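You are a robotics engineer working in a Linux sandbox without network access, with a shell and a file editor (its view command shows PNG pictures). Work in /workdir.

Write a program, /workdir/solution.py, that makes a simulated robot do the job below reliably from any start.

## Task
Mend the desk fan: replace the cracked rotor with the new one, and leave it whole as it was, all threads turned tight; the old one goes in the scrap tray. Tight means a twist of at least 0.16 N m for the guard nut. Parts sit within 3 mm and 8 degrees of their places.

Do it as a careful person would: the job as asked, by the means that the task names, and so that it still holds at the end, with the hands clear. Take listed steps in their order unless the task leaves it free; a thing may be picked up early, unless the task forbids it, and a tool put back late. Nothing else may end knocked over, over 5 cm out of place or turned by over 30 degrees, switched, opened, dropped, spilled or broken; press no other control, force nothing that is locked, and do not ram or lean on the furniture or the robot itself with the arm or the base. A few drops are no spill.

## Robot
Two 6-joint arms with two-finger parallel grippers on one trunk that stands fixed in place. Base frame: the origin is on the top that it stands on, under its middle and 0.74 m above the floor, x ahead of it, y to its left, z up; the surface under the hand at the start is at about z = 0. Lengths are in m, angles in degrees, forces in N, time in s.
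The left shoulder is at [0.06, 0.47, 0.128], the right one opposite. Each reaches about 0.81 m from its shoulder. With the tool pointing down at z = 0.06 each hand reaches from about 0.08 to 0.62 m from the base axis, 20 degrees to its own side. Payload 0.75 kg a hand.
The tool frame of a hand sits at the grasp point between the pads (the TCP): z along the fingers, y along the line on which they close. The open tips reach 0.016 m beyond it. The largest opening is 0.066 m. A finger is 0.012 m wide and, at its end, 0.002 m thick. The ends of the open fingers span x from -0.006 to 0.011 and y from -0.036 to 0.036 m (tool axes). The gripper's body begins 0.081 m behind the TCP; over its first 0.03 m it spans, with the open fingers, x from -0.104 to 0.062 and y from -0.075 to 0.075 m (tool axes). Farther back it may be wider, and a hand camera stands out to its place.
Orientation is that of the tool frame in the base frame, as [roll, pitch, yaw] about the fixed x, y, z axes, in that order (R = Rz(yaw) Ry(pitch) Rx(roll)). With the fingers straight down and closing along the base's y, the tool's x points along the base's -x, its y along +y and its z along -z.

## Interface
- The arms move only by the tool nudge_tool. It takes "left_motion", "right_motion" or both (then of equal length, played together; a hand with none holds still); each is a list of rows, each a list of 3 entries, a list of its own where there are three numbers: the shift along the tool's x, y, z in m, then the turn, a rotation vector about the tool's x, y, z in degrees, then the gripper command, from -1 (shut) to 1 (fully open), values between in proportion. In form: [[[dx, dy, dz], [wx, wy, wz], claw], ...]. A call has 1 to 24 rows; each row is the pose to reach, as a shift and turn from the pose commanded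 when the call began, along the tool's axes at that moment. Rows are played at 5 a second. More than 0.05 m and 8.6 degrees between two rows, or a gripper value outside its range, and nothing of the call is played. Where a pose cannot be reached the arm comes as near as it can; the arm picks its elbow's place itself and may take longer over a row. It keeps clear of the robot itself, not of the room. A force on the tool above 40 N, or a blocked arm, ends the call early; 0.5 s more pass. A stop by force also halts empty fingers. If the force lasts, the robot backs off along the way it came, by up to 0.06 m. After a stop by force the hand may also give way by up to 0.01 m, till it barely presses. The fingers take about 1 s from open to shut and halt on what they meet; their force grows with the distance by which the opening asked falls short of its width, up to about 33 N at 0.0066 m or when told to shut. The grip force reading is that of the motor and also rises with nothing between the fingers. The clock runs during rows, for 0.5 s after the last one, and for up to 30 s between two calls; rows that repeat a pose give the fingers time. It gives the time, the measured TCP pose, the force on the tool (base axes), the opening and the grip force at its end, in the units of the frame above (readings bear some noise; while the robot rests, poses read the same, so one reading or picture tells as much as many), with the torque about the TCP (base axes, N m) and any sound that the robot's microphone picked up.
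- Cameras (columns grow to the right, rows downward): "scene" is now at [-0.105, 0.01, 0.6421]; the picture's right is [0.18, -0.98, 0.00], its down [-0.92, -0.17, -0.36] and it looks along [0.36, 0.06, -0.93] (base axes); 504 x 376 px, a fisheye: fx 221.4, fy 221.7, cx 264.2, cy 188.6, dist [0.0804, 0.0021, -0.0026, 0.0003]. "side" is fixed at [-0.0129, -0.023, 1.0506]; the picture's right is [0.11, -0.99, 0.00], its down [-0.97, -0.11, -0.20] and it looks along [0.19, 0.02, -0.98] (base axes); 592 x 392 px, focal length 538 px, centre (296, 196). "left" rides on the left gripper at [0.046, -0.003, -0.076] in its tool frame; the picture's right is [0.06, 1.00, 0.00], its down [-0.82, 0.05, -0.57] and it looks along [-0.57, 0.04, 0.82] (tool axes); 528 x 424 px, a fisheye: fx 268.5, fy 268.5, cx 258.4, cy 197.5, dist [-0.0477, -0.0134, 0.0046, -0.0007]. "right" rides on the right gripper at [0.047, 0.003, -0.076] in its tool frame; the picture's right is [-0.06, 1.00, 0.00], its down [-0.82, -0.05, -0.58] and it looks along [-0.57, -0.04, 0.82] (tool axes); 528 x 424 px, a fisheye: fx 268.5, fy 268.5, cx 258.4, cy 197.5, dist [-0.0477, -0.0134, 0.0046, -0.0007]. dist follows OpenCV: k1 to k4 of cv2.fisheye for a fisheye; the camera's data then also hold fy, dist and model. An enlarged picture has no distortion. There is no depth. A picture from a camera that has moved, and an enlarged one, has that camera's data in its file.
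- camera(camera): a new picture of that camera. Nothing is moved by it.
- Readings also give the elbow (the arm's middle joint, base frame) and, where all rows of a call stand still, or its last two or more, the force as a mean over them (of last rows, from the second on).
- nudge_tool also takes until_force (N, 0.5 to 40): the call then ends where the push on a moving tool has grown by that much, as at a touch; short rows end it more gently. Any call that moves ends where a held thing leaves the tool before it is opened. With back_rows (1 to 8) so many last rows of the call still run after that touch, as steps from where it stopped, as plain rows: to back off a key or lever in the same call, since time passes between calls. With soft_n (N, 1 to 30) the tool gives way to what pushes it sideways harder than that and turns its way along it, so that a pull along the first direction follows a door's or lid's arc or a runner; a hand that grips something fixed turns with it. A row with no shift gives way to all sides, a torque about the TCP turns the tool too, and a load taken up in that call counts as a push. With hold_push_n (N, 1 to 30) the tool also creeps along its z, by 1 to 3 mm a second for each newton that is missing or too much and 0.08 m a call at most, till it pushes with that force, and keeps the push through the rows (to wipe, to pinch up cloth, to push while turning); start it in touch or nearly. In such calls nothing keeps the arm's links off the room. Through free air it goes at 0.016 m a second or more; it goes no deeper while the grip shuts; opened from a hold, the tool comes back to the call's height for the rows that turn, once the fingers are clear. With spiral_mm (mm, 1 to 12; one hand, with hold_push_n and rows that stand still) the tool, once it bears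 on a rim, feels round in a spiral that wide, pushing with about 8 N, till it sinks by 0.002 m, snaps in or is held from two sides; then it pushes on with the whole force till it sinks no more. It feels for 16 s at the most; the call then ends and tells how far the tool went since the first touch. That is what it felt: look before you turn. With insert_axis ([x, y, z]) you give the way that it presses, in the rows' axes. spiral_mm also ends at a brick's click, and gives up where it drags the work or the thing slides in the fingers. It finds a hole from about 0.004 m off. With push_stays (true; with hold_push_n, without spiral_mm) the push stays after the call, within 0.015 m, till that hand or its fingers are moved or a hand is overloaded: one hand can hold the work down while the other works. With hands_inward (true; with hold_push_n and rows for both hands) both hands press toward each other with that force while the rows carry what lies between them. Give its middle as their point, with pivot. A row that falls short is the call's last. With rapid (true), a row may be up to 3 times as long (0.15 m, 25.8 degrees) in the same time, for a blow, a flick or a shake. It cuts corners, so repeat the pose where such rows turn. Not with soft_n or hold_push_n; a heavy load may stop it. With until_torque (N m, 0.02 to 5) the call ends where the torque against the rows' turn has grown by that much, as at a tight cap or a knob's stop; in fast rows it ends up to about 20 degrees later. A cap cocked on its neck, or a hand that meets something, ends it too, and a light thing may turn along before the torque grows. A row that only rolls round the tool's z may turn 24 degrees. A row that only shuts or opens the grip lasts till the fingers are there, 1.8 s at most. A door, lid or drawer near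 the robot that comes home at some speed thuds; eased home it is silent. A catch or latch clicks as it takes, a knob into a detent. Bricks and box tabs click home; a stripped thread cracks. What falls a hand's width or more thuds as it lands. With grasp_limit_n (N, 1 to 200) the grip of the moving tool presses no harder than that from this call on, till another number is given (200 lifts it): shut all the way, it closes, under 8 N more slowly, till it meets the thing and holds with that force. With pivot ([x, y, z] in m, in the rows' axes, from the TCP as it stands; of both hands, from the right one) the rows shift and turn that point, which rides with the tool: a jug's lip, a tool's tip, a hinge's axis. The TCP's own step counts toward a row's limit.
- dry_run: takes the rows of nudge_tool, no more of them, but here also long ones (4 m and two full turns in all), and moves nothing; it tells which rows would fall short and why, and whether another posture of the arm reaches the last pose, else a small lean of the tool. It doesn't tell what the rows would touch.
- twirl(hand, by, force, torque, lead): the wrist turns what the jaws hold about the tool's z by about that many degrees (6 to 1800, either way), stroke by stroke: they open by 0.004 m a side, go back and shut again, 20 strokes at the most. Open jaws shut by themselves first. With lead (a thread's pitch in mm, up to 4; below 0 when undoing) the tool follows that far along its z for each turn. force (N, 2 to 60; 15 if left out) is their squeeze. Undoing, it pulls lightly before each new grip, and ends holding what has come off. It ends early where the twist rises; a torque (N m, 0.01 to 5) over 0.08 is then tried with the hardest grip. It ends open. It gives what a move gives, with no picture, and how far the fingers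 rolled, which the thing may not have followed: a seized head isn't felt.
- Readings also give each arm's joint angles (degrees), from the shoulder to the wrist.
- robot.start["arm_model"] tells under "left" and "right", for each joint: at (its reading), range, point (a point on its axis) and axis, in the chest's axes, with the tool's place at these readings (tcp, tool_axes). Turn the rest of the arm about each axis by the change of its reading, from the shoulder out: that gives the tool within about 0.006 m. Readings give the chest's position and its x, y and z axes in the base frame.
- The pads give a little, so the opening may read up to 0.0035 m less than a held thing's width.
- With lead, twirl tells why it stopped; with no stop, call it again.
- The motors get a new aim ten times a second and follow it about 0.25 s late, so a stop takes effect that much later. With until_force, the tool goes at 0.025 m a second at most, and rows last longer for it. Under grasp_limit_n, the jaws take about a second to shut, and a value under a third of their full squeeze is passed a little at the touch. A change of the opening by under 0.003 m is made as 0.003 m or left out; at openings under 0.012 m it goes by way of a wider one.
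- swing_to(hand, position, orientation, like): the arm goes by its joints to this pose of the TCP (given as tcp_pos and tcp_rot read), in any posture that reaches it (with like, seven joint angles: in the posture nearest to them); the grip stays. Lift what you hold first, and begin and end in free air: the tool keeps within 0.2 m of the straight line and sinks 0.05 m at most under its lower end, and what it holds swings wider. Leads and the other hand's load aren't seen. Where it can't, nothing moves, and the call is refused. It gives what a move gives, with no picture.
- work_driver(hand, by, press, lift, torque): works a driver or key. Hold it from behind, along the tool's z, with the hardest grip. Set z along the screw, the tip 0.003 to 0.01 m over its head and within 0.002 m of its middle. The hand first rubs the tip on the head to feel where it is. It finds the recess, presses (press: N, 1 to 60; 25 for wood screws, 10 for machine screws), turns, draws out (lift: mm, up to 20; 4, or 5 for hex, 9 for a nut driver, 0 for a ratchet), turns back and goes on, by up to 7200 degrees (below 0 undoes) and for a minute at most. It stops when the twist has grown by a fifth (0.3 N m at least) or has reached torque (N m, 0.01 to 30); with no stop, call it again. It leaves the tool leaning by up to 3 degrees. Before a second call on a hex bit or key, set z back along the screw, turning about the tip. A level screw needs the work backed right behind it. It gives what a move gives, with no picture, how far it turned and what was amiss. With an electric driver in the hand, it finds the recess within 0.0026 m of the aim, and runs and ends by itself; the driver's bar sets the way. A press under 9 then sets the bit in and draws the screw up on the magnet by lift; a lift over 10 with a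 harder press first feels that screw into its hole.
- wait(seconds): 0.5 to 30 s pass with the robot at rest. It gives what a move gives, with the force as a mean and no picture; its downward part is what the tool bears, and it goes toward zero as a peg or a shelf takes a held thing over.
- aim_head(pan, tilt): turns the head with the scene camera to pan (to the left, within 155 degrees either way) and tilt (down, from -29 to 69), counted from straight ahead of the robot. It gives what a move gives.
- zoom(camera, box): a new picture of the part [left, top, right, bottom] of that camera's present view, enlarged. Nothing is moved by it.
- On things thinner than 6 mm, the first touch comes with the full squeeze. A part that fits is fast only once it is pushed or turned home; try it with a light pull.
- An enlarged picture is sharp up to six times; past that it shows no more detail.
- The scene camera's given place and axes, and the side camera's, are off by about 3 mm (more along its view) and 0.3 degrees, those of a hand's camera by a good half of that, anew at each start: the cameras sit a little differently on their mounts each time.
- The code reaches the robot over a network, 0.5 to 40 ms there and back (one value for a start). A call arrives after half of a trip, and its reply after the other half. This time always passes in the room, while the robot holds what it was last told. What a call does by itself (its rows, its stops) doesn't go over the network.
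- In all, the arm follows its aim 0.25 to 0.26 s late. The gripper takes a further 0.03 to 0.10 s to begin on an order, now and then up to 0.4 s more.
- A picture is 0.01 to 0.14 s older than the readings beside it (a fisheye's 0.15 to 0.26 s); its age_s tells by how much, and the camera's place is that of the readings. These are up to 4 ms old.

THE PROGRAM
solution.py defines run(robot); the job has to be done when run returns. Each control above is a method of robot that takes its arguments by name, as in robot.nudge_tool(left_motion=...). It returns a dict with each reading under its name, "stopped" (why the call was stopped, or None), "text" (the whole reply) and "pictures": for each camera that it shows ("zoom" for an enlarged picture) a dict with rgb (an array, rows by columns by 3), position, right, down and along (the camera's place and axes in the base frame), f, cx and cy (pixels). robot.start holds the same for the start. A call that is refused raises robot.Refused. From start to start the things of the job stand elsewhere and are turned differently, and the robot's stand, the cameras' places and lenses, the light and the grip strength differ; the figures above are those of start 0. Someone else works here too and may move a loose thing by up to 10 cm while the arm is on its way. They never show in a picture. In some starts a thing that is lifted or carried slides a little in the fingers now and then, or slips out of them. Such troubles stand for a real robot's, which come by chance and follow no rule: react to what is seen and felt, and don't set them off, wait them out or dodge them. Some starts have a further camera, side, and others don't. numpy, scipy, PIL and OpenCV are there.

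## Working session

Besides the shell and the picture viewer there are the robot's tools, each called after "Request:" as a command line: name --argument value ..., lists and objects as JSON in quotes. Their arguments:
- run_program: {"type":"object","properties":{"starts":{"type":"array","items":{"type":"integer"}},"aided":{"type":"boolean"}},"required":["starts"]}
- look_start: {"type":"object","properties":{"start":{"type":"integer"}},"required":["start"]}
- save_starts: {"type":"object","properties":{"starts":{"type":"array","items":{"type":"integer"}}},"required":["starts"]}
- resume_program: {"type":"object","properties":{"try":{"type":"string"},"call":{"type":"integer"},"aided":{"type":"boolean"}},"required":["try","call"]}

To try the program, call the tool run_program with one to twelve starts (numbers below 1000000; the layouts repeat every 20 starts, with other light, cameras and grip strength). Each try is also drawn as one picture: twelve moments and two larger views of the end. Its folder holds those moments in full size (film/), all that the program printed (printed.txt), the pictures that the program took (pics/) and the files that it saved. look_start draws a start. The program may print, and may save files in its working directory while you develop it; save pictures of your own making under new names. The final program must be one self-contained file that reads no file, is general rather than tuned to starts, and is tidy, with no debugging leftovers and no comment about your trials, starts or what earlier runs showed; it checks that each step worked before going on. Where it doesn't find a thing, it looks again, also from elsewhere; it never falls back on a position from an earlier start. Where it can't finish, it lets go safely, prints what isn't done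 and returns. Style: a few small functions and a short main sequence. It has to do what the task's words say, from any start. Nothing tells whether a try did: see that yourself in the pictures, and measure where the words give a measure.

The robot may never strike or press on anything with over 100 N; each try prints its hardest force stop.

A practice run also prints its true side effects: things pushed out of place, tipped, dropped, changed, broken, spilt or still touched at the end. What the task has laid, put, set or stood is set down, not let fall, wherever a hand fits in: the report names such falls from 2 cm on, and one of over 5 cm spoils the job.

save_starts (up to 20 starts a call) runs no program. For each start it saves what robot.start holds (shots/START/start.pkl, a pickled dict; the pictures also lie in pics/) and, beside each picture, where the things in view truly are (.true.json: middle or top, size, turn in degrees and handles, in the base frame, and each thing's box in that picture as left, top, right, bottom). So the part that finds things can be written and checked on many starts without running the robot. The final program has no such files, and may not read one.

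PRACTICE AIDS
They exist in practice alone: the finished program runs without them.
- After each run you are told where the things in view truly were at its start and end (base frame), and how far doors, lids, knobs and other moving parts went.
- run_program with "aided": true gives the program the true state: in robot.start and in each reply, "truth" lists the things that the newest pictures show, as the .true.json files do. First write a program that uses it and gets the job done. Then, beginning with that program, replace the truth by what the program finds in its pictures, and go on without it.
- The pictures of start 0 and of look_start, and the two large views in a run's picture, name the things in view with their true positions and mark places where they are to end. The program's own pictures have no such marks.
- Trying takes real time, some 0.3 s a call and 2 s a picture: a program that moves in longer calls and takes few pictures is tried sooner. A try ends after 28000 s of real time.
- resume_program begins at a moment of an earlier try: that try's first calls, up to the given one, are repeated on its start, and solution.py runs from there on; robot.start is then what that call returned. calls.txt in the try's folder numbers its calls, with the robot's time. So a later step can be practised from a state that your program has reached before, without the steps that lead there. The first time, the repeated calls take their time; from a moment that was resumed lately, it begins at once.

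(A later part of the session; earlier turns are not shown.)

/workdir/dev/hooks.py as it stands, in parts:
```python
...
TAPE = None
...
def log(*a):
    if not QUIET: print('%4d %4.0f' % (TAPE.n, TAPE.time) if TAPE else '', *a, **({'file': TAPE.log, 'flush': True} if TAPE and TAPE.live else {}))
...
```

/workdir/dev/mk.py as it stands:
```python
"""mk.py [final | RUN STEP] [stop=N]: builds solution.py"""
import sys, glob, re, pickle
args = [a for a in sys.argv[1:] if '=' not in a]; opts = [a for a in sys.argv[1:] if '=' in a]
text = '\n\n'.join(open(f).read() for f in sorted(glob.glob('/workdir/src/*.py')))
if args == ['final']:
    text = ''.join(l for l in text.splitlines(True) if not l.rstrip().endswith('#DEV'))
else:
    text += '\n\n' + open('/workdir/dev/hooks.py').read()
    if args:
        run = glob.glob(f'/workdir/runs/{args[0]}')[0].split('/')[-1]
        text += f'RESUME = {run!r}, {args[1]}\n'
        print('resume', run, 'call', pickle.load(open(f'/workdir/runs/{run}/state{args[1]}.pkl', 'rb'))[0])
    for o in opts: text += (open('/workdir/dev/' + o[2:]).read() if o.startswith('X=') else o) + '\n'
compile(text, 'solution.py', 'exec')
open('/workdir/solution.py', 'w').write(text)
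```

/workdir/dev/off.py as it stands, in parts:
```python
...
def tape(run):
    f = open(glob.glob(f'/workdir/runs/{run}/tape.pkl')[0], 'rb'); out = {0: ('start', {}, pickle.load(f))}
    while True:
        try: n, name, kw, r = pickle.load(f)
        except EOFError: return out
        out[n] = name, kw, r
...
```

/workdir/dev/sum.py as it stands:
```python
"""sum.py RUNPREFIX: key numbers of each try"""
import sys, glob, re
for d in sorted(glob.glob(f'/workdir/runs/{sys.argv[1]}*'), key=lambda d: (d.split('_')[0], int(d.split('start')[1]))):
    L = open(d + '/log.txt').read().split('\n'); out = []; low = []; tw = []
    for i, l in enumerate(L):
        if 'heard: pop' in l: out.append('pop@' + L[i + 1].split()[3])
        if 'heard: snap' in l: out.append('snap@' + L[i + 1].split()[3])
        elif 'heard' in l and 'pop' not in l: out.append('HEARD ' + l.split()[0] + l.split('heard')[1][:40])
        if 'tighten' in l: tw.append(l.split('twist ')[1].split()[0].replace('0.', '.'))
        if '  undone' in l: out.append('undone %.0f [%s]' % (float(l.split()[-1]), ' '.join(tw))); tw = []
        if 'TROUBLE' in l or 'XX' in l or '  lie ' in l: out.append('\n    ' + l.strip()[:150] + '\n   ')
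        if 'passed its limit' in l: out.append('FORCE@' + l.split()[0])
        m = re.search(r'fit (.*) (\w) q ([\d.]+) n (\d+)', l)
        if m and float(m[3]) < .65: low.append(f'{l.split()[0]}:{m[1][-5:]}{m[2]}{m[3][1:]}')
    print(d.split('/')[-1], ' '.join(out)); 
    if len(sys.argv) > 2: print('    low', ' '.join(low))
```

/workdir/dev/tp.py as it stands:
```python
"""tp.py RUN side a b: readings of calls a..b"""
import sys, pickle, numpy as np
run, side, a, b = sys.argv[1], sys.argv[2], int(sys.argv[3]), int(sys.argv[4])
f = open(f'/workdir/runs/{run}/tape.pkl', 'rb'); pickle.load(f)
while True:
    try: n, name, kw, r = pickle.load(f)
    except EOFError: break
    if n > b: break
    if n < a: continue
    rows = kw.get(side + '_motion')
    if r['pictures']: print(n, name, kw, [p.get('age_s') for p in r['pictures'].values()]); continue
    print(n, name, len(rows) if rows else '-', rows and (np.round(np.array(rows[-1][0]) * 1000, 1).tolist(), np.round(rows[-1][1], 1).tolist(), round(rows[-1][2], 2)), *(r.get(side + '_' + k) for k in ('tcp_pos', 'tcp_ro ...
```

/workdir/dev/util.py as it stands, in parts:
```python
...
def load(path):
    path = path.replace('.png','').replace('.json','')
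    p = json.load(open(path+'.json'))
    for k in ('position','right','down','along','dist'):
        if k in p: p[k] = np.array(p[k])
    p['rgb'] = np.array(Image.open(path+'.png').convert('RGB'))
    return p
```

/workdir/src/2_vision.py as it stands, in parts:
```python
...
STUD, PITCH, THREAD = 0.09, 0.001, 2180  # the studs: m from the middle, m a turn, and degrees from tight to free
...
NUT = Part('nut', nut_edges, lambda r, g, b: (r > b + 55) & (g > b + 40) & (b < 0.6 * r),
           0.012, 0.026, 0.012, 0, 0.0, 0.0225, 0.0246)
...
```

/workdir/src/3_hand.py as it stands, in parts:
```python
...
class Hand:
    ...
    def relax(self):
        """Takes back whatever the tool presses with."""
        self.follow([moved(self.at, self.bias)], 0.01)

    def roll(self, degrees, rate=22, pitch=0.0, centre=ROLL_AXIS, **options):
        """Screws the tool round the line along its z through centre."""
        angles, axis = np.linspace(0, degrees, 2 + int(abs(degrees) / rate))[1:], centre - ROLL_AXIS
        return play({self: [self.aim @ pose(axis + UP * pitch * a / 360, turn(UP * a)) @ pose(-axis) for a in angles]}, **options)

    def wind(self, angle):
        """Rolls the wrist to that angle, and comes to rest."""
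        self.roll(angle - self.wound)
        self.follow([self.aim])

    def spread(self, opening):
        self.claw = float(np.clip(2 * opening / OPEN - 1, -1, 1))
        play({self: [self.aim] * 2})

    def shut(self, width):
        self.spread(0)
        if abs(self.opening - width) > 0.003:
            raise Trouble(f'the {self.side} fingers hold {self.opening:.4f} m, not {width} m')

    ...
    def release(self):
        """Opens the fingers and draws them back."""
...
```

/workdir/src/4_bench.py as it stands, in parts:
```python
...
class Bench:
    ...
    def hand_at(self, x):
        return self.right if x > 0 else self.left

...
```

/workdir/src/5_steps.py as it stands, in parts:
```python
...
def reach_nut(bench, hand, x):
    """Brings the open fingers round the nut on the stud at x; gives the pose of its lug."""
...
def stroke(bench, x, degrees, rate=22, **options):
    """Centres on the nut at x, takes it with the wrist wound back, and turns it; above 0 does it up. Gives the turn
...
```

Request:
run_program --starts '[79,56,76]' --aided true

```text
start 79: the program ran to its end; ended at 1323 s after 949 calls; force stops 0; side effects: none; picture: runs/063_start79/film.png
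truly, at the start (base frame, m): desk fan middle [0.203, -0.065, 0.053], turned -51.0 degrees; fan guard middle [0.203, -0.065, 0.104], turned -51.0 degrees; new rotor middle [0.396, -0.297, 0.014], turned 161.0 degrees; guard nut middle [0.147, 0.005, 0.106], turned -51.0 degrees; guard nut middle [0.259, -0.135, 0.106], turned -51.0 degrees; cracked rotor middle [0.203, -0.068, 0.078], turned -51.0 degrees; scrap tray top [0.279, 0.252, 0.004], turned -107.0 degrees; scrap tray middle [0.279, 0.252, 0.015], turned -107.0 degrees; leaflet middle [0.6, -0.002, 0.133], turned -90.0 degrees
truly, at the end (base frame, m): desk fan middle [0.195, -0.067, 0.053], turned -41.0 degrees; fan guard middle [0.195, -0.067, 0.104], turned -41.0 degrees; new rotor middle [0.193, -0.067, 0.078], turned -151.0 degrees; guard nut middle [0.127, -0.008, 0.107], turned 115.0 degrees; guard nut middle [0.263, -0.126, 0.107], turned 158.0 degrees; cracked rotor middle [0.281, 0.251, 0.018], turned -41.0 degrees; scrap tray top [0.281, 0.251, 0.004], turned -107.0 degrees; scrap tray middle [0.281, 0.251, 0.015], turned -107.0 degrees
The fan is mended.

start 56: the program ran to its end; ended at 1476 s after 1024 calls; force stops 0; side effects: none; picture: runs/063_start56/film.png
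truly, at the start (base frame, m): desk fan middle [0.345, 0.054, 0.053], turned -59.0 degrees; fan guard middle [0.345, 0.054, 0.104], turned -59.0 degrees; new rotor middle [0.367, -0.19, 0.014], turned -82.0 degrees; guard nut middle [0.298, 0.131, 0.106], turned -59.0 degrees; guard nut middle [0.391, -0.023, 0.106], turned -59.0 degrees; cracked rotor middle [0.344, 0.052, 0.078], turned -59.0 degrees; scrap tray top [0.32, 0.318, 0.004], turned -80.0 degrees; scrap tray middle [0.32, 0.318, 0.015], turned -80.0 degrees; leaflet middle [0.614, 0.083, 0.133], turned -87.0 degrees
truly, at the end (base frame, m): desk fan middle [0.344, 0.041, 0.053], turned -71.0 degrees; fan guard middle [0.344, 0.042, 0.104], turned -71.0 degrees; new rotor middle [0.343, 0.039, 0.078], turned -70.0 degrees; guard nut middle [0.316, 0.127, 0.107], turned 142.0 degrees; guard nut middle [0.373, -0.044, 0.107], turned 71.0 degrees; cracked rotor middle [0.323, 0.311, 0.018], turned -70.0 degrees; scrap tray top [0.321, 0.318, 0.004], turned -80.0 degrees; scrap tray middle [0.321, 0.318, 0.015], turned -80.0 degrees; leaflet middle [0.614, 0.083, 0.133], turned -87.0 degrees
The fan is mended.

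start 76: the program ran to its end; ended at 1403 s after 981 calls; force stops 0; side effects: none; picture: runs/063_start76/film.png
truly, at the start (base frame, m): desk fan middle [0.345, 0.054, 0.053], turned -59.0 degrees; fan guard middle [0.345, 0.054, 0.104], turned -59.0 degrees; new rotor middle [0.367, -0.19, 0.014], turned -82.0 degrees; guard nut middle [0.298, 0.131, 0.106], turned -59.0 degrees; guard nut middle [0.391, -0.023, 0.106], turned -59.0 degrees; cracked rotor middle [0.344, 0.052, 0.078], turned -59.0 degrees; scrap tray top [0.32, 0.318, 0.004], turned -80.0 degrees; scrap tray middle [0.32, 0.318, 0.015], turned -80.0 degrees; leaflet middle [0.614, 0.083, 0.133], turned -87.0 degrees
truly, at the end (base frame, m): desk fan middle [0.347, 0.033, 0.053], turned -63.0 degrees; fan guard middle [0.347, 0.032, 0.104], turned -63.0 degrees; new rotor middle [0.346, 0.031, 0.078], turned -68.0 degrees; guard nut middle [0.306, 0.113, 0.107], turned 130.0 degrees; guard nut middle [0.387, -0.047, 0.107], turned 73.0 degrees; cracked rotor middle [0.32, 0.322, 0.018], turned -68.0 degrees; scrap tray top [0.32, 0.318, 0.004], turned -80.0 degrees; scrap tray middle [0.32, 0.318, 0.015], turned -80.0 degrees; leaflet middle [0.614, 0.083, 0.133], turned -87.0 degrees
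The fan is mended.
```

```bash
cd /workdir && python3 dev/sum.py 063; grep -h GAUGE runs/063*/log.txt | cut -c1-520
```

```text
063_start56 pop@14 snap@9 
    608  875   lie 0 [163.8 -99.7 0.0] ('right', 0, 0)
    undone 16 [.03 .46] 
    765 1132   lie 0 [485.4 431.8 0.0] ('left', 0, 0)
    undone 6 [.16 .34]
063_start76 pop@20 snap@6 
    587  835   lie 0 [158.8 -103.7 0.0] ('right', 0, 0)
    undone 16 [.15 .16 .21 .22 .23 .26 .31] 
    717 1044   lie 0 [1.1 200.2 0.0] ('left', 0, 0)
    undone -3 [.10 .28]
063_start79 pop@17 snap@9 
    551  759   lie 0 [14.2 -180.3 0.0] ('right', 0, 0)
    undone 19 [.17 .22 .24 .15 .18 .25 .33] 
    682  965   lie 0 [130.1 166.0 0.0] ('left', 0, 0)
    undone 7 [.03 .29]
  68   79 GAUGE 0.09 0.03@0.0 -0.06@-0.1 -0.10@-0.2 -0.18@-0.4 -0.21@-0.6 -0.20@-0.9 -0.23@-1.2 -0.18@-1.5 -0.21@-1.7 -0.22@-2.5 -0.17@-2.6 -0.20@-2.9 -0.20@-3.3 -0.17@-3.4 -0.19@-3.6 -0.17@-3.9 -0.17@-4.3 -0.17@-4.7 -0.15@-5.1 -0.17@-5.3 -0.13@-5.4 -0.15@-5.7 -0.14@-6.0 -0.18@-6.6 -0.13@-9.3 -0.13@-12.4 -0.12@-15.7 -0.10@-18.5 -0.06@-21.9 -0.05@-24.8 -0.07@-27.9 -0.09@-30.6 -0.09@-34.0 -0.05@-36.8 -0.08@-39.7 -0.04@-42.7 -0.06@-45.6 -0.06@-48.8 -0.04@-51.9 -0.07@-54.8
 944 1391 GAUGE 0.09 0.06@-0.1 -0.07@-0.1 -0.04@-0.2 -0.07@-0.3 -0.14@-0.6 -0.08@-0.8 -0.19@-1.0 -0.23@-1.3 -0.14@-1.5 -0.17@-2.0 -0.20@-2.2 -0.20@-2.4 -0.15@-3.0 -0.13@-3.3 -0.13@-3.4 -0.20@-3.6 -0.20@-3.7 -0.30@-4.1 -0.21@-4.3 -0.29@-4.6 -0.24@-4.7 -0.33@-5.0 -0.35@-5.3 -0.32@-5.5 -0.37@-8.3 -0.35@-11.4 -0.31@-14.4 -0.23@-17.8 -0.18@-21.1 -0.14@-23.9 -0.10@-27.2 -0.06@-30.7 -0.07@-33.7 -0.04@-36.4 -0.06@-39.4 -0.06@-42.5 -0.04@-45.3 -0.07@-48.3 -0.03@-51.3 -0.06@-54.3
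1017 1468 GAUGE -0.09 -0.14@0.0 -0.13@-0.1 -0.27@-0.1 -0.21@-0.2 -0.32@-0.5 -0.28@-0.7 -0.36@-1.1 -0.28@-1.2 -0.30@-1.6 -0.30@-2.0 -0.26@-2.1 -0.34@-2.2 -0.32@-2.5 -0.36@-2.7 -0.27@-3.7 -0.25@-3.9 -0.36@-4.1 -0.28@-4.2 -0.33@-4.5 -0.29@-5.1 -0.24@-5.3 -0.31@-5.5 -0.30@-5.6 -0.28@-6.0 -0.26@-9.2 -0.22@-12.4 -0.13@-15.6 -0.12@-18.8 -0.06@-21.8 -0.07@-24.7 -0.10@-27.8 -0.08@-30.7 -0.09@-33.9 -0.07@-36.9 -0.04@-39.8 -0.08@-43.0 -0.07@-45.8 -0.07@-48.7 -0.07@-51.8 -0.11@-54.6
  65   70 GAUGE 0.09 0.01@0.0 -0.05@0.0 -0.15@0.0 -0.18@-0.1 -0.21@-0.2 -0.22@-0.8 -0.14@-0.9 -0.20@-1.6 -0.14@-1.7 -0.18@-1.8 -0.22@-2.5 -0.16@-2.6 -0.19@-2.8 -0.22@-3.1 -0.20@-3.4 -0.18@-4.1 -0.16@-4.3 -0.18@-4.5 -0.17@-4.8 -0.19@-5.1 -0.17@-5.3 -0.17@-5.4 -0.14@-6.1 -0.11@-6.3 -0.13@-9.3 -0.11@-12.5 -0.08@-15.6 -0.04@-18.7 -0.07@-21.5 -0.07@-24.6 -0.07@-27.4 -0.06@-30.7 -0.09@-33.6 -0.06@-36.4 -0.07@-39.7 -0.08@-42.5 -0.05@-45.6 -0.05@-48.5 -0.04@-51.8 -0.05@-54.6
 899 1314 GAUGE 0.09 0.02@0.0 -0.10@-0.1 -0.12@-0.2 -0.21@-0.5 -0.16@-0.8 -0.20@-1.1 -0.16@-1.2 -0.20@-1.5 -0.23@-1.8 -0.21@-2.1 -0.26@-2.4 -0.22@-2.6 -0.15@-3.0 -0.18@-3.3 -0.17@-3.6 -0.18@-3.8 -0.19@-4.0 -0.29@-4.5 -0.23@-4.7 -0.24@-4.9 -0.25@-5.5 -0.18@-5.7 -0.24@-5.9 -0.27@-6.4 -0.20@-9.0 -0.21@-12.1 -0.14@-15.6 -0.13@-18.5 -0.12@-21.8 -0.10@-24.6 -0.07@-27.9 -0.06@-31.0 -0.04@-33.9 -0.06@-36.7 -0.04@-39.9 -0.05@-42.9 -0.07@-45.7 -0.08@-48.9 -0.10@-51.8 -0.09@-54.8
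 974 1395 GAUGE -0.09 -0.12@0.0 -0.09@0.0 -0.18@0.0 -0.18@0.0 -0.33@-0.1 -0.29@-0.3 -0.34@-0.4 -0.28@-0.9 -0.30@-1.1 -0.27@-2.0 -0.22@-2.2 -0.25@-2.3 -0.24@-2.5 -0.27@-3.0 -0.29@-3.3 -0.28@-3.4 -0.27@-4.0 -0.24@-4.5 -0.25@-4.6 -0.31@-4.9 -0.24@-5.1 -0.23@-5.6 -0.22@-5.7 -0.29@-6.0 -0.18@-9.5 -0.24@-11.9 -0.13@-15.1 -0.07@-18.5 -0.05@-21.8 -0.08@-24.6 -0.10@-27.5 -0.04@-31.1 0.00@-34.0 -0.08@-36.6 -0.05@-39.8 -0.10@-42.6 -0.03@-45.9 -0.07@-48.5 -0.08@-52.1 -0.06@-54.6
  67   73 GAUGE 0.09 0.04@0.0 -0.11@-0.1 -0.12@-0.5 -0.16@-0.6 -0.17@-0.7 -0.16@-0.8 -0.17@-1.7 -0.09@-1.8 -0.20@-1.9 -0.20@-2.4 -0.17@-2.6 -0.17@-3.1 -0.13@-3.3 -0.19@-3.7 -0.10@-3.8 -0.14@-4.0 -0.18@-4.1 -0.18@-4.9 -0.18@-5.0 -0.14@-5.4 -0.13@-5.9 -0.12@-6.1 -0.14@-6.1 -0.16@-6.5 -0.12@-9.6 -0.10@-12.4 -0.07@-15.7 -0.06@-18.6 -0.04@-21.7 -0.00@-24.7 -0.01@-27.7 -0.06@-30.6 -0.01@-33.8 -0.05@-36.9 -0.05@-39.9 -0.02@-42.8 -0.02@-45.5 -0.04@-48.9 0.01@-52.0 -0.03@-54.9
 868 1233 GAUGE 0.09 -0.10@0.0 -0.08@-0.1 -0.24@-0.1 -0.22@-0.2 -0.24@-0.9 -0.17@-1.0 -0.22@-1.1 -0.23@-1.8 -0.18@-1.9 -0.21@-2.0 -0.23@-2.9 -0.21@-3.0 -0.18@-3.1 -0.24@-3.2 -0.21@-3.7 -0.25@-3.7 -0.19@-4.5 -0.16@-4.6 -0.22@-4.6 -0.18@-5.4 -0.16@-5.5 -0.15@-5.8 -0.21@-6.1 -0.20@-6.2 -0.11@-9.6 -0.13@-12.8 -0.07@-15.8 -0.06@-18.9 -0.03@-21.9 -0.08@-24.8 -0.03@-27.7 -0.05@-31.1 -0.07@-34.1 -0.06@-36.7 -0.07@-40.1 -0.04@-42.9 -0.04@-46.1 -0.07@-49.0 -0.01@-52.1 0.02@-55.0
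 942 1316 GAUGE -0.09 -0.14@0.0 -0.13@0.0 -0.27@0.0 -0.23@-0.1 -0.35@-0.2 -0.38@-0.4 -0.38@-0.8 -0.35@-1.0 -0.42@-1.4 -0.29@-1.6 -0.40@-2.0 -0.35@-2.3 -0.31@-2.5 -0.39@-2.9 -0.36@-3.2 -0.36@-3.3 -0.37@-3.8 -0.33@-4.0 -0.39@-4.5 -0.36@-4.7 -0.29@-4.9 -0.35@-5.3 -0.33@-5.5 -0.38@-6.0 -0.38@-8.9 -0.32@-12.0 -0.31@-15.3 -0.23@-18.6 -0.30@-20.9 -0.41@-23.8 -0.36@-26.7 -0.34@-29.9 -0.30@-33.0 -0.20@-36.2 -0.16@-39.7 -0.10@-42.7 -0.08@-45.9 -0.06@-49.0 -0.08@-51.8 -0.07@-54.9
```

```bash
cd /workdir && cat > dev/x_tight2.py <<'E'
def gauge(bench, x):
    hand = bench.hand_at(x)
    reach_nut(bench, hand, x)
    stroke(bench, x, 0.01)
    hand.spread(NUT.width + 0.013); hand.wind(0); hand.shut(NUT.width)
    hand.relax()
    hand.roll(-45, 5)
    out, j0 = [], hand.wound
    for i in range(50):
        hand.roll(2)
        out.append('%.2f@%.0f' % (hand.twist, hand.wound - j0))
        if i % 5 == 4:
            TAPE.camera(camera=hand.side)
            out.append('<fan %s>' % [t['yaw'] for t in TAPE.truth if t['name'] == 'desk fan'])
    log('GAUGE', x, ' '.join(out))
    hand.spread(NUT.width + 0.014); hand.release()
STEPS = (('gauge', gauge, STUD), ('gauge', gauge, -STUD))
E
python3 dev/mk.py X=x_tight2.py
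```

```text
(no output)
```

Request:
run_program --starts '[79,56,3,8]' --aided true

```text
start 79: the program ran to its end; ended at 184 s after 194 calls; force stops 0; side effects: none; picture: runs/064_start79/film.png
truly, at the start (base frame, m): desk fan middle [0.203, -0.065, 0.053], turned -51.0 degrees; fan guard middle [0.203, -0.065, 0.104], turned -51.0 degrees; new rotor middle [0.396, -0.297, 0.014], turned 161.0 degrees; guard nut middle [0.147, 0.005, 0.106], turned -51.0 degrees; guard nut middle [0.259, -0.135, 0.106], turned -51.0 degrees; cracked rotor middle [0.203, -0.068, 0.078], turned -51.0 degrees; scrap tray top [0.279, 0.252, 0.004], turned -107.0 degrees; scrap tray middle [0.279, 0.252, 0.015], turned -107.0 degrees; leaflet middle [0.6, -0.002, 0.133], turned -90.0 degrees
truly, at the end (base frame, m): desk fan middle [0.203, -0.066, 0.053], turned -51.0 degrees; fan guard middle [0.203, -0.066, 0.103], turned -51.0 degrees; new rotor middle [0.396, -0.297, 0.014], turned 161.0 degrees; guard nut middle [0.146, 0.004, 0.106], turned -71.0 degrees; guard nut middle [0.26, -0.135, 0.106], turned -74.0 degrees; cracked rotor middle [0.203, -0.068, 0.078], turned -51.0 degrees; scrap tray top [0.279, 0.252, 0.004], turned -107.0 degrees; scrap tray middle [0.279, 0.252, 0.015], turned -107.0 degrees
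The fan is mended.

start 56: the program ran to its end; ended at 368 s after 374 calls; force stops 0; side effects: none; picture: runs/064_start56/film.png
truly, at the start (base frame, m): desk fan middle [0.345, 0.054, 0.053], turned -59.0 degrees; fan guard middle [0.345, 0.054, 0.104], turned -59.0 degrees; new rotor middle [0.367, -0.19, 0.014], turned -82.0 degrees; guard nut middle [0.298, 0.131, 0.106], turned -59.0 degrees; guard nut middle [0.391, -0.023, 0.106], turned -59.0 degrees; cracked rotor middle [0.344, 0.052, 0.078], turned -59.0 degrees; scrap tray top [0.32, 0.318, 0.004], turned -80.0 degrees; scrap tray middle [0.32, 0.318, 0.015], turned -80.0 degrees; leaflet middle [0.614, 0.083, 0.133], turned -87.0 degrees
truly, at the end (base frame, m): desk fan middle [0.343, 0.086, 0.053], turned -99.0 degrees; fan guard middle [0.343, 0.086, 0.104], turned -99.0 degrees; new rotor middle [0.367, -0.19, 0.014], turned -82.0 degrees; guard nut middle [0.357, 0.175, 0.106], turned -111.0 degrees; guard nut middle [0.33, -0.003, 0.106], turned -114.0 degrees; cracked rotor middle [0.342, 0.084, 0.078], turned -99.0 degrees; scrap tray top [0.32, 0.318, 0.004], turned -80.0 degrees; scrap tray middle [0.32, 0.318, 0.015], turned -80.0 degrees; leaflet middle [0.614, 0.083, 0.133], turned -87.0 degrees
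Trouble in gauge: a pose is out of reach
Trouble in gauge: stopped in row 1 (right hand): the held thing left the tool; the commanded pose is now the measured one
Trouble in backing off: stopped in row 1 (right hand): the held thing left the tool; the commanded pose is now the measured one
The fan is mended.

start 3: the program ran to its end; ended at 313 s after 227 calls; force stops 7, the hardest at 165 N; side effects: df nut is still touched; picture: runs/064_start3/film.png
truly, at the start (base frame, m): desk fan middle [0.201, -0.033, 0.053], turned -74.0 degrees; fan guard middle [0.201, -0.033, 0.104], turned -74.0 degrees; new rotor middle [0.147, -0.27, 0.014], turned -13.0 degrees; guard nut middle [0.177, 0.054, 0.106], turned -74.0 degrees; guard nut middle [0.226, -0.119, 0.106], turned -74.0 degrees; cracked rotor middle [0.2, -0.035, 0.078], turned -74.0 degrees; scrap tray top [0.199, 0.239, 0.004], turned -123.0 degrees; leaflet middle [0.51, 0.028, 0.133], turned -97.0 degrees; scrap tray middle [0.199, 0.239, 0.015], turned -123.0 degrees
truly, at the end (base frame, m): desk fan middle [0.433, 0.259, 0.054], turned 81.0 degrees; fan guard middle [0.432, 0.257, 0.104], turned 81.0 degrees; new rotor middle [0.147, -0.27, 0.014], turned -13.0 degrees; guard nut middle [0.419, 0.169, 0.106], turned 86.0 degrees; guard nut middle [0.446, 0.347, 0.108], turned -12.0 degrees; cracked rotor middle [0.435, 0.26, 0.079], turned 81.0 degrees; scrap tray top [0.199, 0.239, 0.004], turned -123.0 degrees; leaflet middle [0.544, 0.023, 0.133], turned -103.0 degrees; scrap tray middle [0.199, 0.239, 0.015], turned -123.0 degrees
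Trouble in gauge: stopped in row 1 (right hand): the force on the tool passed its limit at 165 N (the readings are from after the stop); the commanded pose is now the measured one
Trouble in gauge: the right hand is blocked
Trouble in gauge: the right hand is blocked
Trouble in gauge: the right hand is blocked
Trouble in gauge: the right hand is blocked
Trouble in backing off: stopped in row 2 (right hand): the force on the tool passed its limit at 40 N (the readings are from after the stop); the commanded pose is now the measured one
Trouble in clearing away: stopped in row 4 (right hand): the force on the tool passed its limit at 40 N (the readings are from after the stop); the commanded pose is now the measured one
Trouble in backing off: stopped in row 2 (right hand): the force on the tool passed its limit at 40 N (the readings are from after the stop); the commanded pose is now the measured one
Trouble in clearing away: stopped in row 3 (right hand): the force on the tool passed its limit at 40 N (the readings are from after the stop); the commanded pose is now the measured one
Trouble in backing off: stopped in row 2 (right hand): the force on the tool passed its limit at 40 N (the readings are from after the stop); the commanded pose is now the measured one
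Trouble in clearing away: stopped in row 4 (right hand): the force on the tool passed its limit at 40 N (the readings are from after the stop); the commanded pose is now the measured one
Not done: gauge, gauge

start 8: the program ran to its end; ended at 187 s after 194 calls; force stops 0; side effects: none; picture: runs/064_start8/film.png
truly, at the start (base frame, m): desk fan middle [0.206, 0.027, 0.053], turned -97.0 degrees; fan guard middle [0.206, 0.027, 0.104], turned -97.0 degrees; new rotor middle [0.168, -0.251, 0.014], turned -37.0 degrees; guard nut middle [0.216, 0.117, 0.106], turned -97.0 degrees; guard nut middle [0.196, -0.062, 0.106], turned -97.0 degrees; cracked rotor middle [0.204, 0.026, 0.078], turned -97.0 degrees; scrap tray top [0.265, 0.325, 0.004], turned -94.0 degrees; scrap tray middle [0.265, 0.325, 0.015], turned -94.0 degrees; leaflet middle [0.524, -0.015, 0.133], turned -96.0 degrees
truly, at the end (base frame, m): desk fan middle [0.237, 0.021, 0.053], turned -126.0 degrees; fan guard middle [0.237, 0.021, 0.104], turned -126.0 degrees; new rotor middle [0.168, -0.251, 0.014], turned -37.0 degrees; guard nut middle [0.29, 0.094, 0.106], turned -142.0 degrees; guard nut middle [0.184, -0.051, 0.106], turned -143.0 degrees; cracked rotor middle [0.234, 0.021, 0.078], turned -126.0 degrees; scrap tray top [0.265, 0.325, 0.004], turned -94.0 degrees; leaflet middle [0.524, -0.015, 0.133], turned -96.0 degrees; scrap tray middle [0.265, 0.325, 0.015], turned -94.0 degrees
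The fan is mended.
```

```bash
cd /workdir && grep -h "GAUGE\|!!\|TROUBLE" runs/064*/log.txt | cut -c1-700
```

```text
  65   76   !! nudge_tool ['stopped in row 1 (right hand): the force on the tool passed its limit at 165 N (the readings are from after the stop); the commanded pose is now the measured one']
  65   76 TROUBLE gauge stopped in row 1 (right hand): the force on the tool passed its limit at 165 N (the readings are from after the stop); the commanded pose is now the measured one
  96  130 TROUBLE gauge the right hand is blocked
 127  178 TROUBLE gauge the right hand is blocked
 160  229 TROUBLE gauge the right hand is blocked
 191  277 TROUBLE gauge the right hand is blocked
 200  286   !! nudge_tool ['stopped in row 2 (right hand): the force on the tool passed its limit at 40 N (the readings are from after the stop); the commanded pose is now the measured one']
 200  286 TROUBLE backing off stopped in row 2 (right hand): the force on the tool passed its limit at 40 N (the readings are from after the stop); the commanded pose is now the measured one
 203  290   !! nudge_tool ['stopped in row 4 (right hand): the force on the tool passed its limit at 40 N (the readings are from after the stop); the commanded pose is now the measured one']
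 203  290 TROUBLE clearing away stopped in row 4 (right hand): the force on the tool passed its limit at 40 N (the readings are from after the stop); the commanded pose is now the measured one
 213  299   !! nudge_tool ['stopped in row 2 (right hand): the force on the tool passed its limit at 40 N (the readings are from after the stop); the commanded pose is now the measured one']
 213  299 TROUBLE backing off stopped in row 2 (right hand): the force on the tool passed its limit at 40 N (the readings are from after the stop); the commanded pose is now the measured one
 216  302   !! nudge_tool ['stopped in row 3 (right hand): the force on the tool passed its limit at 40 N (the readings are from after the stop); the commanded pose is now the measured one']
 216  302 TROUBLE clearing away stopped in row 3 (right hand): the force on the tool passed its limit at 40 N (the readings are from after the stop); the commanded pose is now the measured one
 224  310   !! nudge_tool ['stopped in row 2 (right hand): the force on the tool passed its limit at 40 N (the readings are from after the stop); the commanded pose is now the measured one']
 224  310 TROUBLE backing off stopped in row 2 (right hand): the force on the tool passed its limit at 40 N (the readings are from after the stop); the commanded pose is now the measured one
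 227  313   !! nudge_tool ['stopped in row 4 (right hand): the force on the tool passed its limit at 40 N (the readings are from after the stop); the commanded pose is now the measured one']
 227  313 TROUBLE clearing away stopped in row 4 (right hand): the force on the tool passed its limit at 40 N (the readings are from after the stop); the commanded pose is now the measured one
  90   88 GAUGE 0.09 0.07@1 0.04@3 0.08@5 0.05@7 0.05@9 <fan [-59.0]> 0.06@11 0.05@13 0.06@15 0.05@17 0.07@19 <fan [-59.0]> 0.07@21 0.05@23 0.08@25 0.06@27 0.10@29 <fan [-59.0]> 0.13@31 0.07@33 0.11@35 0.18@37 0.19@39 <fan [-59.0]> 0.18@41 0.17@42 0.19@44 0.21@46 0.26@48 <fan [-59.0]> 0.28@50 0.26@52 0.27@54 0.33@56 0.35@58 <fan [-59.0]> 0.40@60 0.35@62 0.44@64 0.44@66 0.48@67 <fan [-59.0]> 0.51@70 0.55@71 0.53@73 0.55@75 0.55@77 <fan [-60.0]> 0.47@79 0.46@82 0.52@83 0.50@85 0.49@87 <fan [-68.0]> 0.51@89 0.55@91 0.51@93 0.38@96 0.37@98 <fan [-73.0]>
  91   90   !! nudge_tool ['right hand out of reach, approached as far as the arm can: row 1 (row 1: the arm is stretched; short by 0.0 m and 3.0 degrees)']
  91   90 TROUBLE gauge a pose is out of reach
 176  176   !! nudge_tool ['stopped in row 1 (right hand): the held thing left the tool; the commanded pose is now the measured one']
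 176  176 TROUBLE gauge stopped in row 1 (right hand): the held thing left the tool; the commanded pose is now the measured one
 177  177   !! nudge_tool ['stopped in row 1 (right hand): the held thing left the tool; the commanded pose is now the measured one']
 177  177 TROUBLE backing off stopped in row 1 (right hand): the held thing left the tool; the commanded pose is now the measured one
 269  263 GAUGE 0.09 0.10@1 0.07@3 0.06@5 0.15@7 0.12@9 <fan [-60.0]> 0.12@11 0.20@13 0.14@15 0.20@16 0.22@18 <fan [-60.0]> 0.21@21 0.27@22 0.27@24 0.29@26 0.31@28 <fan [-60.0]> 0.38@30 0.40@32 0.37@34 0.41@36 0.44@38 <fan [-61.0]> 0.47@39 0.30@42 0.36@44 0.32@46 0.27@48 <fan [-68.0]> 0.37@50 0.47@52 0.42@54 0.41@56 0.39@58 <fan [-75.0]> 0.37@60 0.43@62 0.37@64 0.37@66 0.40@68 <fan [-81.0]> 0.38@70 0.36@72 0.39@74 0.33@76 0.34@78 <fan [-86.0]> 0.22@80 0.22@83 0.19@85 0.25@86 0.29@88 <fan [-81.0]> 0.31@90 0.27@92 0.36@94 0.38@96 0.38@98 <fan [-87.0]>
 368  361 GAUGE -0.09 0.11@2 0.04@4 0.03@6 0.03@8 0.03@10 <fan [-82.0]> 0.06@12 0.11@14 0.09@16 0.07@18 0.08@20 <fan [-82.0]> 0.09@22 0.10@24 0.12@26 0.08@28 0.12@30 <fan [-82.0]> 0.12@31 0.12@33 0.14@36 0.19@38 0.21@39 <fan [-82.0]> 0.19@41 0.23@43 0.28@44 0.27@47 0.28@49 <fan [-83.0]> 0.33@51 0.40@53 0.44@54 0.21@58 0.42@58 <fan [-87.0]> 0.37@60 0.36@62 0.33@64 0.37@67 0.30@69 <fan [-96.0]> 0.25@71 0.37@73 0.35@75 0.34@77 0.43@78 <fan [-103.0]> 0.41@80 0.36@82 0.41@84 0.34@87 0.31@89 <fan [-99.0]> 0.38@91 0.41@93 0.41@94 0.38@97 0.30@99 <fan [-99.0]>
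  91   86 GAUGE 0.09 0.08@1 0.09@3 0.09@5 0.07@7 0.08@9 <fan [-51.0]> 0.10@11 0.08@13 0.09@15 0.05@17 0.04@19 <fan [-51.0]> 0.13@21 0.06@23 0.11@25 0.07@27 0.06@29 <fan [-51.0]> 0.16@31 0.10@33 0.18@35 0.19@37 0.11@39 <fan [-51.0]> 0.19@41 0.20@43 0.21@45 0.21@47 0.26@49 <fan [-51.0]> 0.29@50 0.27@53 0.34@54 0.37@56 0.30@58 <fan [-51.0]> 0.38@60 0.41@62 0.44@64 0.45@66 0.50@68 <fan [-51.0]> 0.56@70 0.54@71 0.53@73 0.64@75 0.59@78 <fan [-51.0]> 0.59@80 0.58@82 0.56@84 0.55@86 0.54@88 <fan [-52.0]> 0.26@91 0.32@92 0.29@94 0.48@96 0.27@98 <fan [-51.0]>
 187  177 GAUGE -0.09 0.05@1 0.05@3 0.04@5 0.07@7 0.08@9 <fan [-50.0]> 0.03@11 0.09@13 0.04@15 0.03@17 -0.02@19 <fan [-50.0]> 0.03@21 0.04@23 0.06@25 0.08@27 0.12@29 <fan [-50.0]> 0.13@31 0.12@33 0.12@35 0.18@37 0.17@39 <fan [-50.0]> 0.16@41 0.24@43 0.24@45 0.27@47 0.30@48 <fan [-50.0]> 0.34@50 0.28@52 0.27@54 0.21@57 0.19@59 <fan [-51.0]> 0.22@60 0.28@62 0.32@64 0.37@66 0.40@68 <fan [-51.0]> 0.39@70 0.42@72 0.41@74 0.46@76 0.49@78 <fan [-51.0]> 0.52@80 0.54@81 0.52@84 0.59@85 0.52@88 <fan [-51.0]> 0.51@90 0.52@92 0.28@94 0.30@96 0.35@98 <fan [-51.0]>
  92   90 GAUGE 0.09 0.06@1 0.08@3 0.08@5 0.06@8 0.11@9 <fan [-96.0]> 0.10@11 0.10@13 0.08@15 0.10@17 0.13@19 <fan [-96.0]> 0.01@22 0.11@24 0.07@25 0.13@27 0.12@29 <fan [-96.0]> 0.09@31 0.16@33 0.15@35 0.18@37 0.20@39 <fan [-96.0]> 0.20@41 0.29@43 0.20@45 0.27@47 0.27@49 <fan [-96.0]> 0.35@51 0.35@52 0.41@54 0.43@56 0.45@58 <fan [-97.0]> 0.46@60 0.49@62 0.23@64 0.13@67 0.19@69 <fan [-103.0]> 0.23@71 0.30@73 0.35@74 0.42@76 0.47@78 <fan [-111.0]> 0.41@80 0.48@82 0.40@84 0.52@86 0.35@88 <fan [-119.0]> 0.50@90 0.42@92 0.55@94 0.55@96 0.48@98 <fan [-125.0]>
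 188  180 GAUGE -0.09 0.04@1 0.05@3 0.05@5 0.02@7 0.06@9 <fan [-123.0]> 0.03@11 0.04@13 0.08@15 0.03@17 0.07@19 <fan [-123.0]> 0.07@21 0.07@23 0.08@25 0.09@27 0.09@29 <fan [-123.0]> 0.08@31 0.10@33 0.11@35 0.14@37 0.17@39 <fan [-123.0]> 0.22@40 0.20@42 0.26@44 0.28@46 0.28@48 <fan [-123.0]> 0.29@50 0.33@52 0.32@54 0.33@56 0.32@58 <fan [-125.0]> 0.36@60 0.33@62 0.17@65 0.20@67 0.26@69 <fan [-125.0]> 0.29@71 0.32@72 0.39@74 0.42@76 0.39@78 <fan [-125.0]> 0.45@80 0.47@82 0.47@84 0.52@86 0.47@88 <fan [-126.0]> 0.50@89 0.47@92 0.46@94 0.35@96 0.27@98 <fan [-126.0]>
```

```bash
cd /workdir && python3 dev/tp.py 064_start3 right 22 67 | cut -c1-210; python3 - <<'E'
import pickle
f=open('/workdir/runs/064_start3/tape.pkl','rb'); pickle.load(f)
while True:
    n,name,kw,r=pickle.load(f)
    if n>70: break
    if n>30 and r.get('pictures'): print(n,[(t['name'][-5:],t['centre'],t['yaw'],t['tilt']) for t in r['truth'] if t['name'] in('desk fan','guard nut') and 'centre' in t])
    if n==65: print(r['text'])
E
```

```text
22 camera {'camera': 'right'} [0.216]
23 nudge_tool 8 ([-1.2, -0.2, 18.9], [1.7, -2.4, -0.2], 0.14) [0.2216, -0.111, 0.1171] [177.0, -0.1, 107.8] [-2.6, -7.5, 0.8] [-0.09, 0.01, -0.04] 0.038 0.0 j7 139.9 
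24 nudge_tool 8 ([0.8, 0.4, -1.6], [-0.2, 0.1, -0.1], 0.14) [0.2216, -0.111, 0.1194] [176.8, -0.2, 107.8] [-2.5, -5.4, 3.1] [-0.36, 0.19, 0.05] 0.038 0.0 j7 139.9 
25 nudge_tool 8 ([0.8, 0.3, 0.0], [-0.1, 0.0, -0.1], 0.14) [0.2217, -0.1106, 0.1184] [176.8, 0.0, 108.1] [-3.7, -9.6, -0.5] [-0.01, 0.01, 0.03] 0.038 0.2 j7 139.7 
26 nudge_tool 2 ([0.0, 0.0, 0.0], [0.0, -0.0, 0.0], -1.0) [0.2221, -0.1106, 0.1185] [176.7, 0.1, 108.2] [-2.6, -10.7, 0.8] [0.43, 0.08, 0.09] 0.0249 32.7 j7 139.7 
27 nudge_tool 1 ([-0.0, -0.0, 0.0], [-0.0, -0.0, 0.0], -1.0) [0.2221, -0.1106, 0.1185] [176.7, 0.1, 108.2] [-1.4, -8.1, 3.3] [0.14, 0.25, 0.05] 0.0249 32.5 j7 139.7 
28 nudge_tool 2 ([0.0, 0.0, 0.0], [-0.0, 0.0, 0.0], 0.14) [0.2218, -0.1103, 0.118] [176.8, 0.1, 108.1] [-3.9, -9.7, -0.9] [0.11, -0.18, 0.07] 0.0377 0.0 j7 139.7 
29 nudge_tool 7 ([0.0, 0.0, 0.0], [-0.0, -0.0, -139.7], 0.14) [0.2217, -0.1098, 0.1181] [-177.6, 2.1, -113.0] [-2.7, -8.7, -1.1] [0.35, -0.09, -0.03] 0.0377 0.1 j7 0.9 
30 nudge_tool 2 ([-0.0, 0.0, 0.0], [0.0, -0.0, 0.0], 0.14) [0.2217, -0.1097, 0.1181] [-177.6, 2.1, -112.6] [-2.4, -7.3, -0.9] [0.23, -0.04, -0.1] 0.0377 0.0 j7 0.5 
31 nudge_tool 2 ([-0.0, 0.0, 0.0], [0.0, -0.0, 0.0], -1.0) [0.2219, -0.1097, 0.1181] [-177.6, 2.1, -112.5] [-2.2, -5.9, 1.8] [0.31, 0.14, -0.1] 0.0246 33.4 j7 0.4 
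32 nudge_tool 2 ([-0.6, 0.1, 0.6], [-0.0, 0.1, 0.3], -1.0) [0.2219, -0.1097, 0.1181] [-177.6, 2.1, -112.5] [-6.0, -12.3, -0.2] [0.34, -0.3, 0.03] 0.0246 33.1 j7 0.4 
33 nudge_tool 10 ([0.0, 0.0, 0.0], [0.0, 0.0, -45.0], -1.0) [0.2222, -0.1096, 0.1182] [-176.7, -0.4, -68.0] [-4.2, -10.9, 2.7] [0.27, -0.23, -0.03] 0.0246 33.1 j7 -43.9 
34 nudge_tool 1 ([0.0, 0.0, 0.0], [-0.0, -0.0, 2.0], -1.0) [0.2222, -0.1096, 0.1182] [-176.7, -0.3, -69.2] [-4.8, -13.6, 0.2] [0.44, -0.24, 0.12] 0.0246 33.1 j7 -42.8 
35 nudge_tool 1 ([-0.0, -0.0, 0.0], [-0.0, -0.0, 2.0], -1.0) [0.2222, -0.1096, 0.1182] [-176.7, -0.3, -71.0] [-5.5, -13.5, -0.3] [0.47, -0.32, 0.09] 0.0246 33.3 j7 -41.0 
36 nudge_tool 1 ([-0.0, 0.0, 0.0], [0.0, 0.0, 2.0], -1.0) [0.2222, -0.1096, 0.1182] [-176.7, -0.1, -73.2] [-1.2, -4.7, 6.3] [-0.16, 0.0, 0.11] 0.0246 32.9 j7 -38.8 
37 nudge_tool 1 ([0.0, -0.0, 0.0], [-0.0, 0.0, 2.0], -1.0) [0.2222, -0.1096, 0.1182] [-176.8, 0.0, -75.0] [0.7, 0.9, 7.8] [-0.51, 0.09, 0.08] 0.0246 32.6 j7 -37.0 
38 nudge_tool 1 ([0.0, -0.0, -0.0], [-0.0, -0.0, 2.0], -1.0) [0.2222, -0.1096, 0.1182] [-176.8, 0.1, -77.2] [-1.1, -4.2, 5.1] [-0.08, -0.2, 0.12] 0.0246 33.2 j7 -34.8 
39 camera {'camera': 'right'} [0.21]
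40 nudge_tool 1 ([0.0, 0.0, 0.0], [0.0, -0.0, 2.0], -1.0) [0.2222, -0.1096, 0.1182] [-176.8, 0.2, -79.0] [-3.1, -8.4, 0.5] [0.31, -0.2, 0.13] 0.0246 32.9 j7 -33.0 
41 nudge_tool 1 ([0.0, 0.0, 0.0], [-0.0, -0.0, 2.0], -1.0) [0.2222, -0.1096, 0.1181] [-176.8, 0.3, -81.2] [1.9, 3.7, 10.4] [-0.62, 0.16, 0.05] 0.0246 33.8 j7 -30.8 
42 nudge_tool 1 ([-0.0, -0.0, 0.0], [0.0, 0.0, 2.0], -1.0) [0.2222, -0.1096, 0.1182] [-176.9, 0.4, -83.0] [-3.3, -8.5, -0.2] [0.23, -0.06, 0.11] 0.0246 33.2 j7 -29.0 
43 nudge_tool 1 ([0.0, -0.0, 0.0], [-0.0, -0.0, 2.0], -1.0) [0.2222, -0.1096, 0.1181] [-177.0, 0.5, -85.3] [-5.7, -13.3, 0.3] [0.41, -0.07, 0.1] 0.0246 33.4 j7 -26.8 
44 nudge_tool 1 ([-0.0, -0.0, 0.0], [-0.0, 0.0, 2.0], -1.0) [0.2222, -0.1096, 0.1181] [-177.0, 0.6, -87.2] [0.9, -2.0, 7.6] [-0.54, 0.5, -0.02] 0.0246 32.6 j7 -24.9 
45 camera {'camera': 'right'} [0.203]
46 nudge_tool 1 ([-0.0, 0.0, 0.0], [0.0, 0.0, 2.0], -1.0) [0.2222, -0.1096, 0.118] [-177.1, 0.7, -89.2] [-1.3, -3.8, 3.6] [0.04, 0.31, 0.05] 0.0246 33.1 j7 -22.9 
47 nudge_tool 1 ([-0.0, 0.0, 0.0], [0.0, 0.0, 2.0], -1.0) [0.2222, -0.1095, 0.118] [-177.0, 0.8, -91.2] [1.2, 1.6, 9.9] [-0.47, 0.48, 0.01] 0.0246 33.0 j7 -20.9 
48 nudge_tool 1 ([-0.0, -0.0, 0.0], [-0.0, -0.0, 2.0], -1.0) [0.2223, -0.1095, 0.118] [-177.1, 0.9, -92.9] [-0.8, -3.1, 4.6] [-0.2, -0.12, 0.09] 0.0246 32.5 j7 -19.2 
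49 nudge_tool 1 ([0.0, 0.0, 0.0], [0.0, -0.0, 2.0], -1.0) [0.2223, -0.1095, 0.118] [-177.1, 1.0, -94.9] [-0.4, -4.6, 4.1] [-0.16, 0.06, 0.17] 0.0246 33.6 j7 -17.2 
50 nudge_tool 1 ([-0.0, 0.0, 0.0], [-0.0, 0.0, 2.0], -1.0) [0.2223, -0.1095, 0.118] [-177.2, 1.1, -97.4] [0.5, -1.8, 7.4] [-0.48, 0.49, 0.02] 0.0244 32.6 j7 -14.7 
51 camera {'camera': 'right'} [0.219]
52 nudge_tool 1 ([0.0, 0.0, 0.0], [-0.0, -0.0, 2.0], -1.0) [0.2223, -0.1094, 0.118] [-177.2, 1.2, -99.1] [-0.3, -2.3, 7.3] [-0.5, 0.45, 0.06] 0.0244 33.3 j7 -13.0 
53 nudge_tool 1 ([0.0, 0.0, 0.0], [-0.0, -0.0, 2.0], -1.0) [0.2223, -0.1094, 0.118] [-177.2, 1.3, -100.8] [-2.7, -6.3, 4.0] [-0.21, -0.12, 0.15] 0.0244 33.3 j7 -11.3 
54 nudge_tool 1 ([-0.0, 0.0, 0.0], [-0.0, -0.0, 2.0], -1.0) [0.2223, -0.1094, 0.118] [-177.3, 1.4, -103.2] [0.3, -2.3, 7.3] [-0.45, 0.44, 0.09] 0.0244 33.7 j7 -8.9 
55 nudge_tool 1 ([-0.0, 0.0, 0.0], [-0.0, 0.0, 2.0], -1.0) [0.2223, -0.1093, 0.118] [-177.3, 1.5, -104.5] [-2.9, -6.4, 4.1] [-0.15, -0.12, 0.16] 0.0244 33.3 j7 -7.6 
56 nudge_tool 1 ([-0.0, 0.0, 0.0], [0.0, 0.0, 2.0], -1.0) [0.2223, -0.1093, 0.1179] [-177.3, 1.6, -106.6] [-2.1, -3.9, 4.5] [-0.37, 0.01, 0.17] 0.0244 33.2 j7 -5.4 
57 camera {'camera': 'right'} [0.212]
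58 nudge_tool 1 ([0.0, 0.0, 0.0], [-0.0, 0.0, 2.0], -1.0) [0.2223, -0.1092, 0.1179] [-177.5, 1.7, -108.4] [-2.6, -6.0, 3.4] [-0.35, 0.01, 0.2] 0.0244 33.4 j7 -3.7 
59 nudge_tool 1 ([-0.0, 0.0, 0.0], [0.0, 0.0, 2.0], -1.0) [0.2224, -0.109, 0.1179] [-177.5, 1.9, -110.7] [-1.4, -3.9, 3.9] [0.1, 0.05, 0.16] 0.0244 33.8 j7 -1.4 
60 nudge_tool 1 ([-0.0, 0.0, 0.0], [-0.0, 0.0, 2.0], -1.0) [0.2223, -0.109, 0.1178] [-177.5, 1.9, -112.4] [-5.4, -13.5, -0.3] [0.34, -0.07, 0.21] 0.0244 32.9 j7 0.4 
61 nudge_tool 1 ([-0.0, 0.0, 0.0], [0.0, 0.0, 2.0], -1.0) [0.2223, -0.1089, 0.1178] [-177.6, 2.0, -114.8] [-2.4, -6.1, -0.9] [0.15, 0.29, 0.17] 0.0244 32.6 j7 2.7 
62 nudge_tool 1 ([-0.0, -0.0, 0.0], [-0.0, -0.0, 2.0], -1.0) [0.2223, -0.1089, 0.1178] [-177.7, 2.1, -116.7] [-0.3, -3.6, 6.0] [0.1, -0.04, 0.24] 0.0244 33.4 j7 4.6 
63 camera {'camera': 'right'} [0.205]
64 nudge_tool 1 ([0.0, 0.0, 0.0], [0.0, 0.0, 2.0], -1.0) [0.2223, -0.1089, 0.1177] [-177.7, 2.1, -118.3] [0.5, 0.0, 7.2] [-0.29, 0.1, 0.25] 0.0241 33.9 j7 6.2 
65 nudge_tool 1 ([-0.0, 0.0, 0.0], [-0.0, 0.0, 2.0], -1.0) [0.2208, -0.1159, 0.1175] [-177.8, 0.6, -120.9] [3.2, 1.8, -0.6] [0.41, -0.07, -0.01] 0.018 0.0 j7 8.5 stopped in row 1 (right hand): the force on the 
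66 nudge_tool 2 ([-2.9, 0.8, -2.7], [-0.0, -0.5, 0.1], -1.0) [0.2204, -0.1162, 0.1177] [-177.5, 0.5, -120.9] [-0.6, -4.6, -5.0] [0.11, 0.09, 0.03] 0.0 25.4 j7 8.7 
67 nudge_tool 2 ([-0.0, -0.0, 0.0], [-0.0, 0.0, 0.0], -0.58) [0.2207, -0.1153, 0.1193] [-177.6, 0.6, -121.0] [-3.2, -7.1, -6.3] [0.34, -0.24, 0.01] 0.0139 0.1 j7 8.7 
39 [('k fan', [0.201, -0.033, 0.053], -74.0, 0), ('d nut', [0.177, 0.054, 0.106], -74.0, 0), ('d nut', [0.226, -0.119, 0.107], -39.0, 0)]
45 [('k fan', [0.201, -0.033, 0.053], -74.0, 0), ('d nut', [0.177, 0.054, 0.106], -74.0, 0), ('d nut', [0.226, -0.119, 0.107], -49.0, 0)]
51 [('k fan', [0.202, -0.033, 0.053], -74.0, 0), ('d nut', [0.177, 0.054, 0.106], -74.0, 0), ('d nut', [0.226, -0.119, 0.107], -59.0, 0)]
57 [('k fan', [0.202, -0.033, 0.053], -74.0, 0), ('d nut', [0.177, 0.054, 0.106], -74.0, 0), ('d nut', [0.226, -0.119, 0.107], -67.0, 0)]
63 [('k fan', [0.202, -0.033, 0.053], -74.0, 0), ('d nut', [0.177, 0.054, 0.106], -74.0, 0), ('d nut', [0.226, -0.119, 0.107], -73.0, 0)]
time_s: 75.5
left_tcp_pos: [0.355, 0.4079, 0.3258]
left_tcp_rot: [180.0, -0.7, 168.2]
left_force: [0.5, 0.2, -0.5]
left_wrist_torque: [0.0, 0.02, -0.02]
left_opening: 0.0661
left_finger_force: 0.1
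left_joint angles: [11.9, -7.7, 0.0, 79.8, 0.1, 108.7, 0.0]
left_elbow: [0.0783, 0.466, 0.4329]
right_tcp_pos: [0.2208, -0.1159, 0.1175]
right_tcp_rot: [-177.8, 0.6, -120.9]
right_force: [3.2, 1.8, -0.6]
right_wrist_torque: [0.41, -0.07, -0.01]
right_opening: 0.018
right_finger_force: 0.0
right_joint angles: [66.8, 8.7, 0.0, 100.4, -2.4, 70.6, 8.5]
right_elbow: [0.101, -0.3741, 0.415]
right joints allow a turn about the tool's z of: [160.0, -180.0]
chest position: [-0.0001, 0.0001, 0.1281]
chest axes: [[1.0, 0.0, 0.0], [0.0, 1.0, 0.0], [0.0, 0.0, 1.0]]
head pan, tilt: [-0.1, 62.0]
stops so far: 1, the hardest at 165 N
stopped in row 1 (right hand): the force on the tool passed its limit at 165 N (the readings are from after the stop); the commanded pose is now the measured one
```

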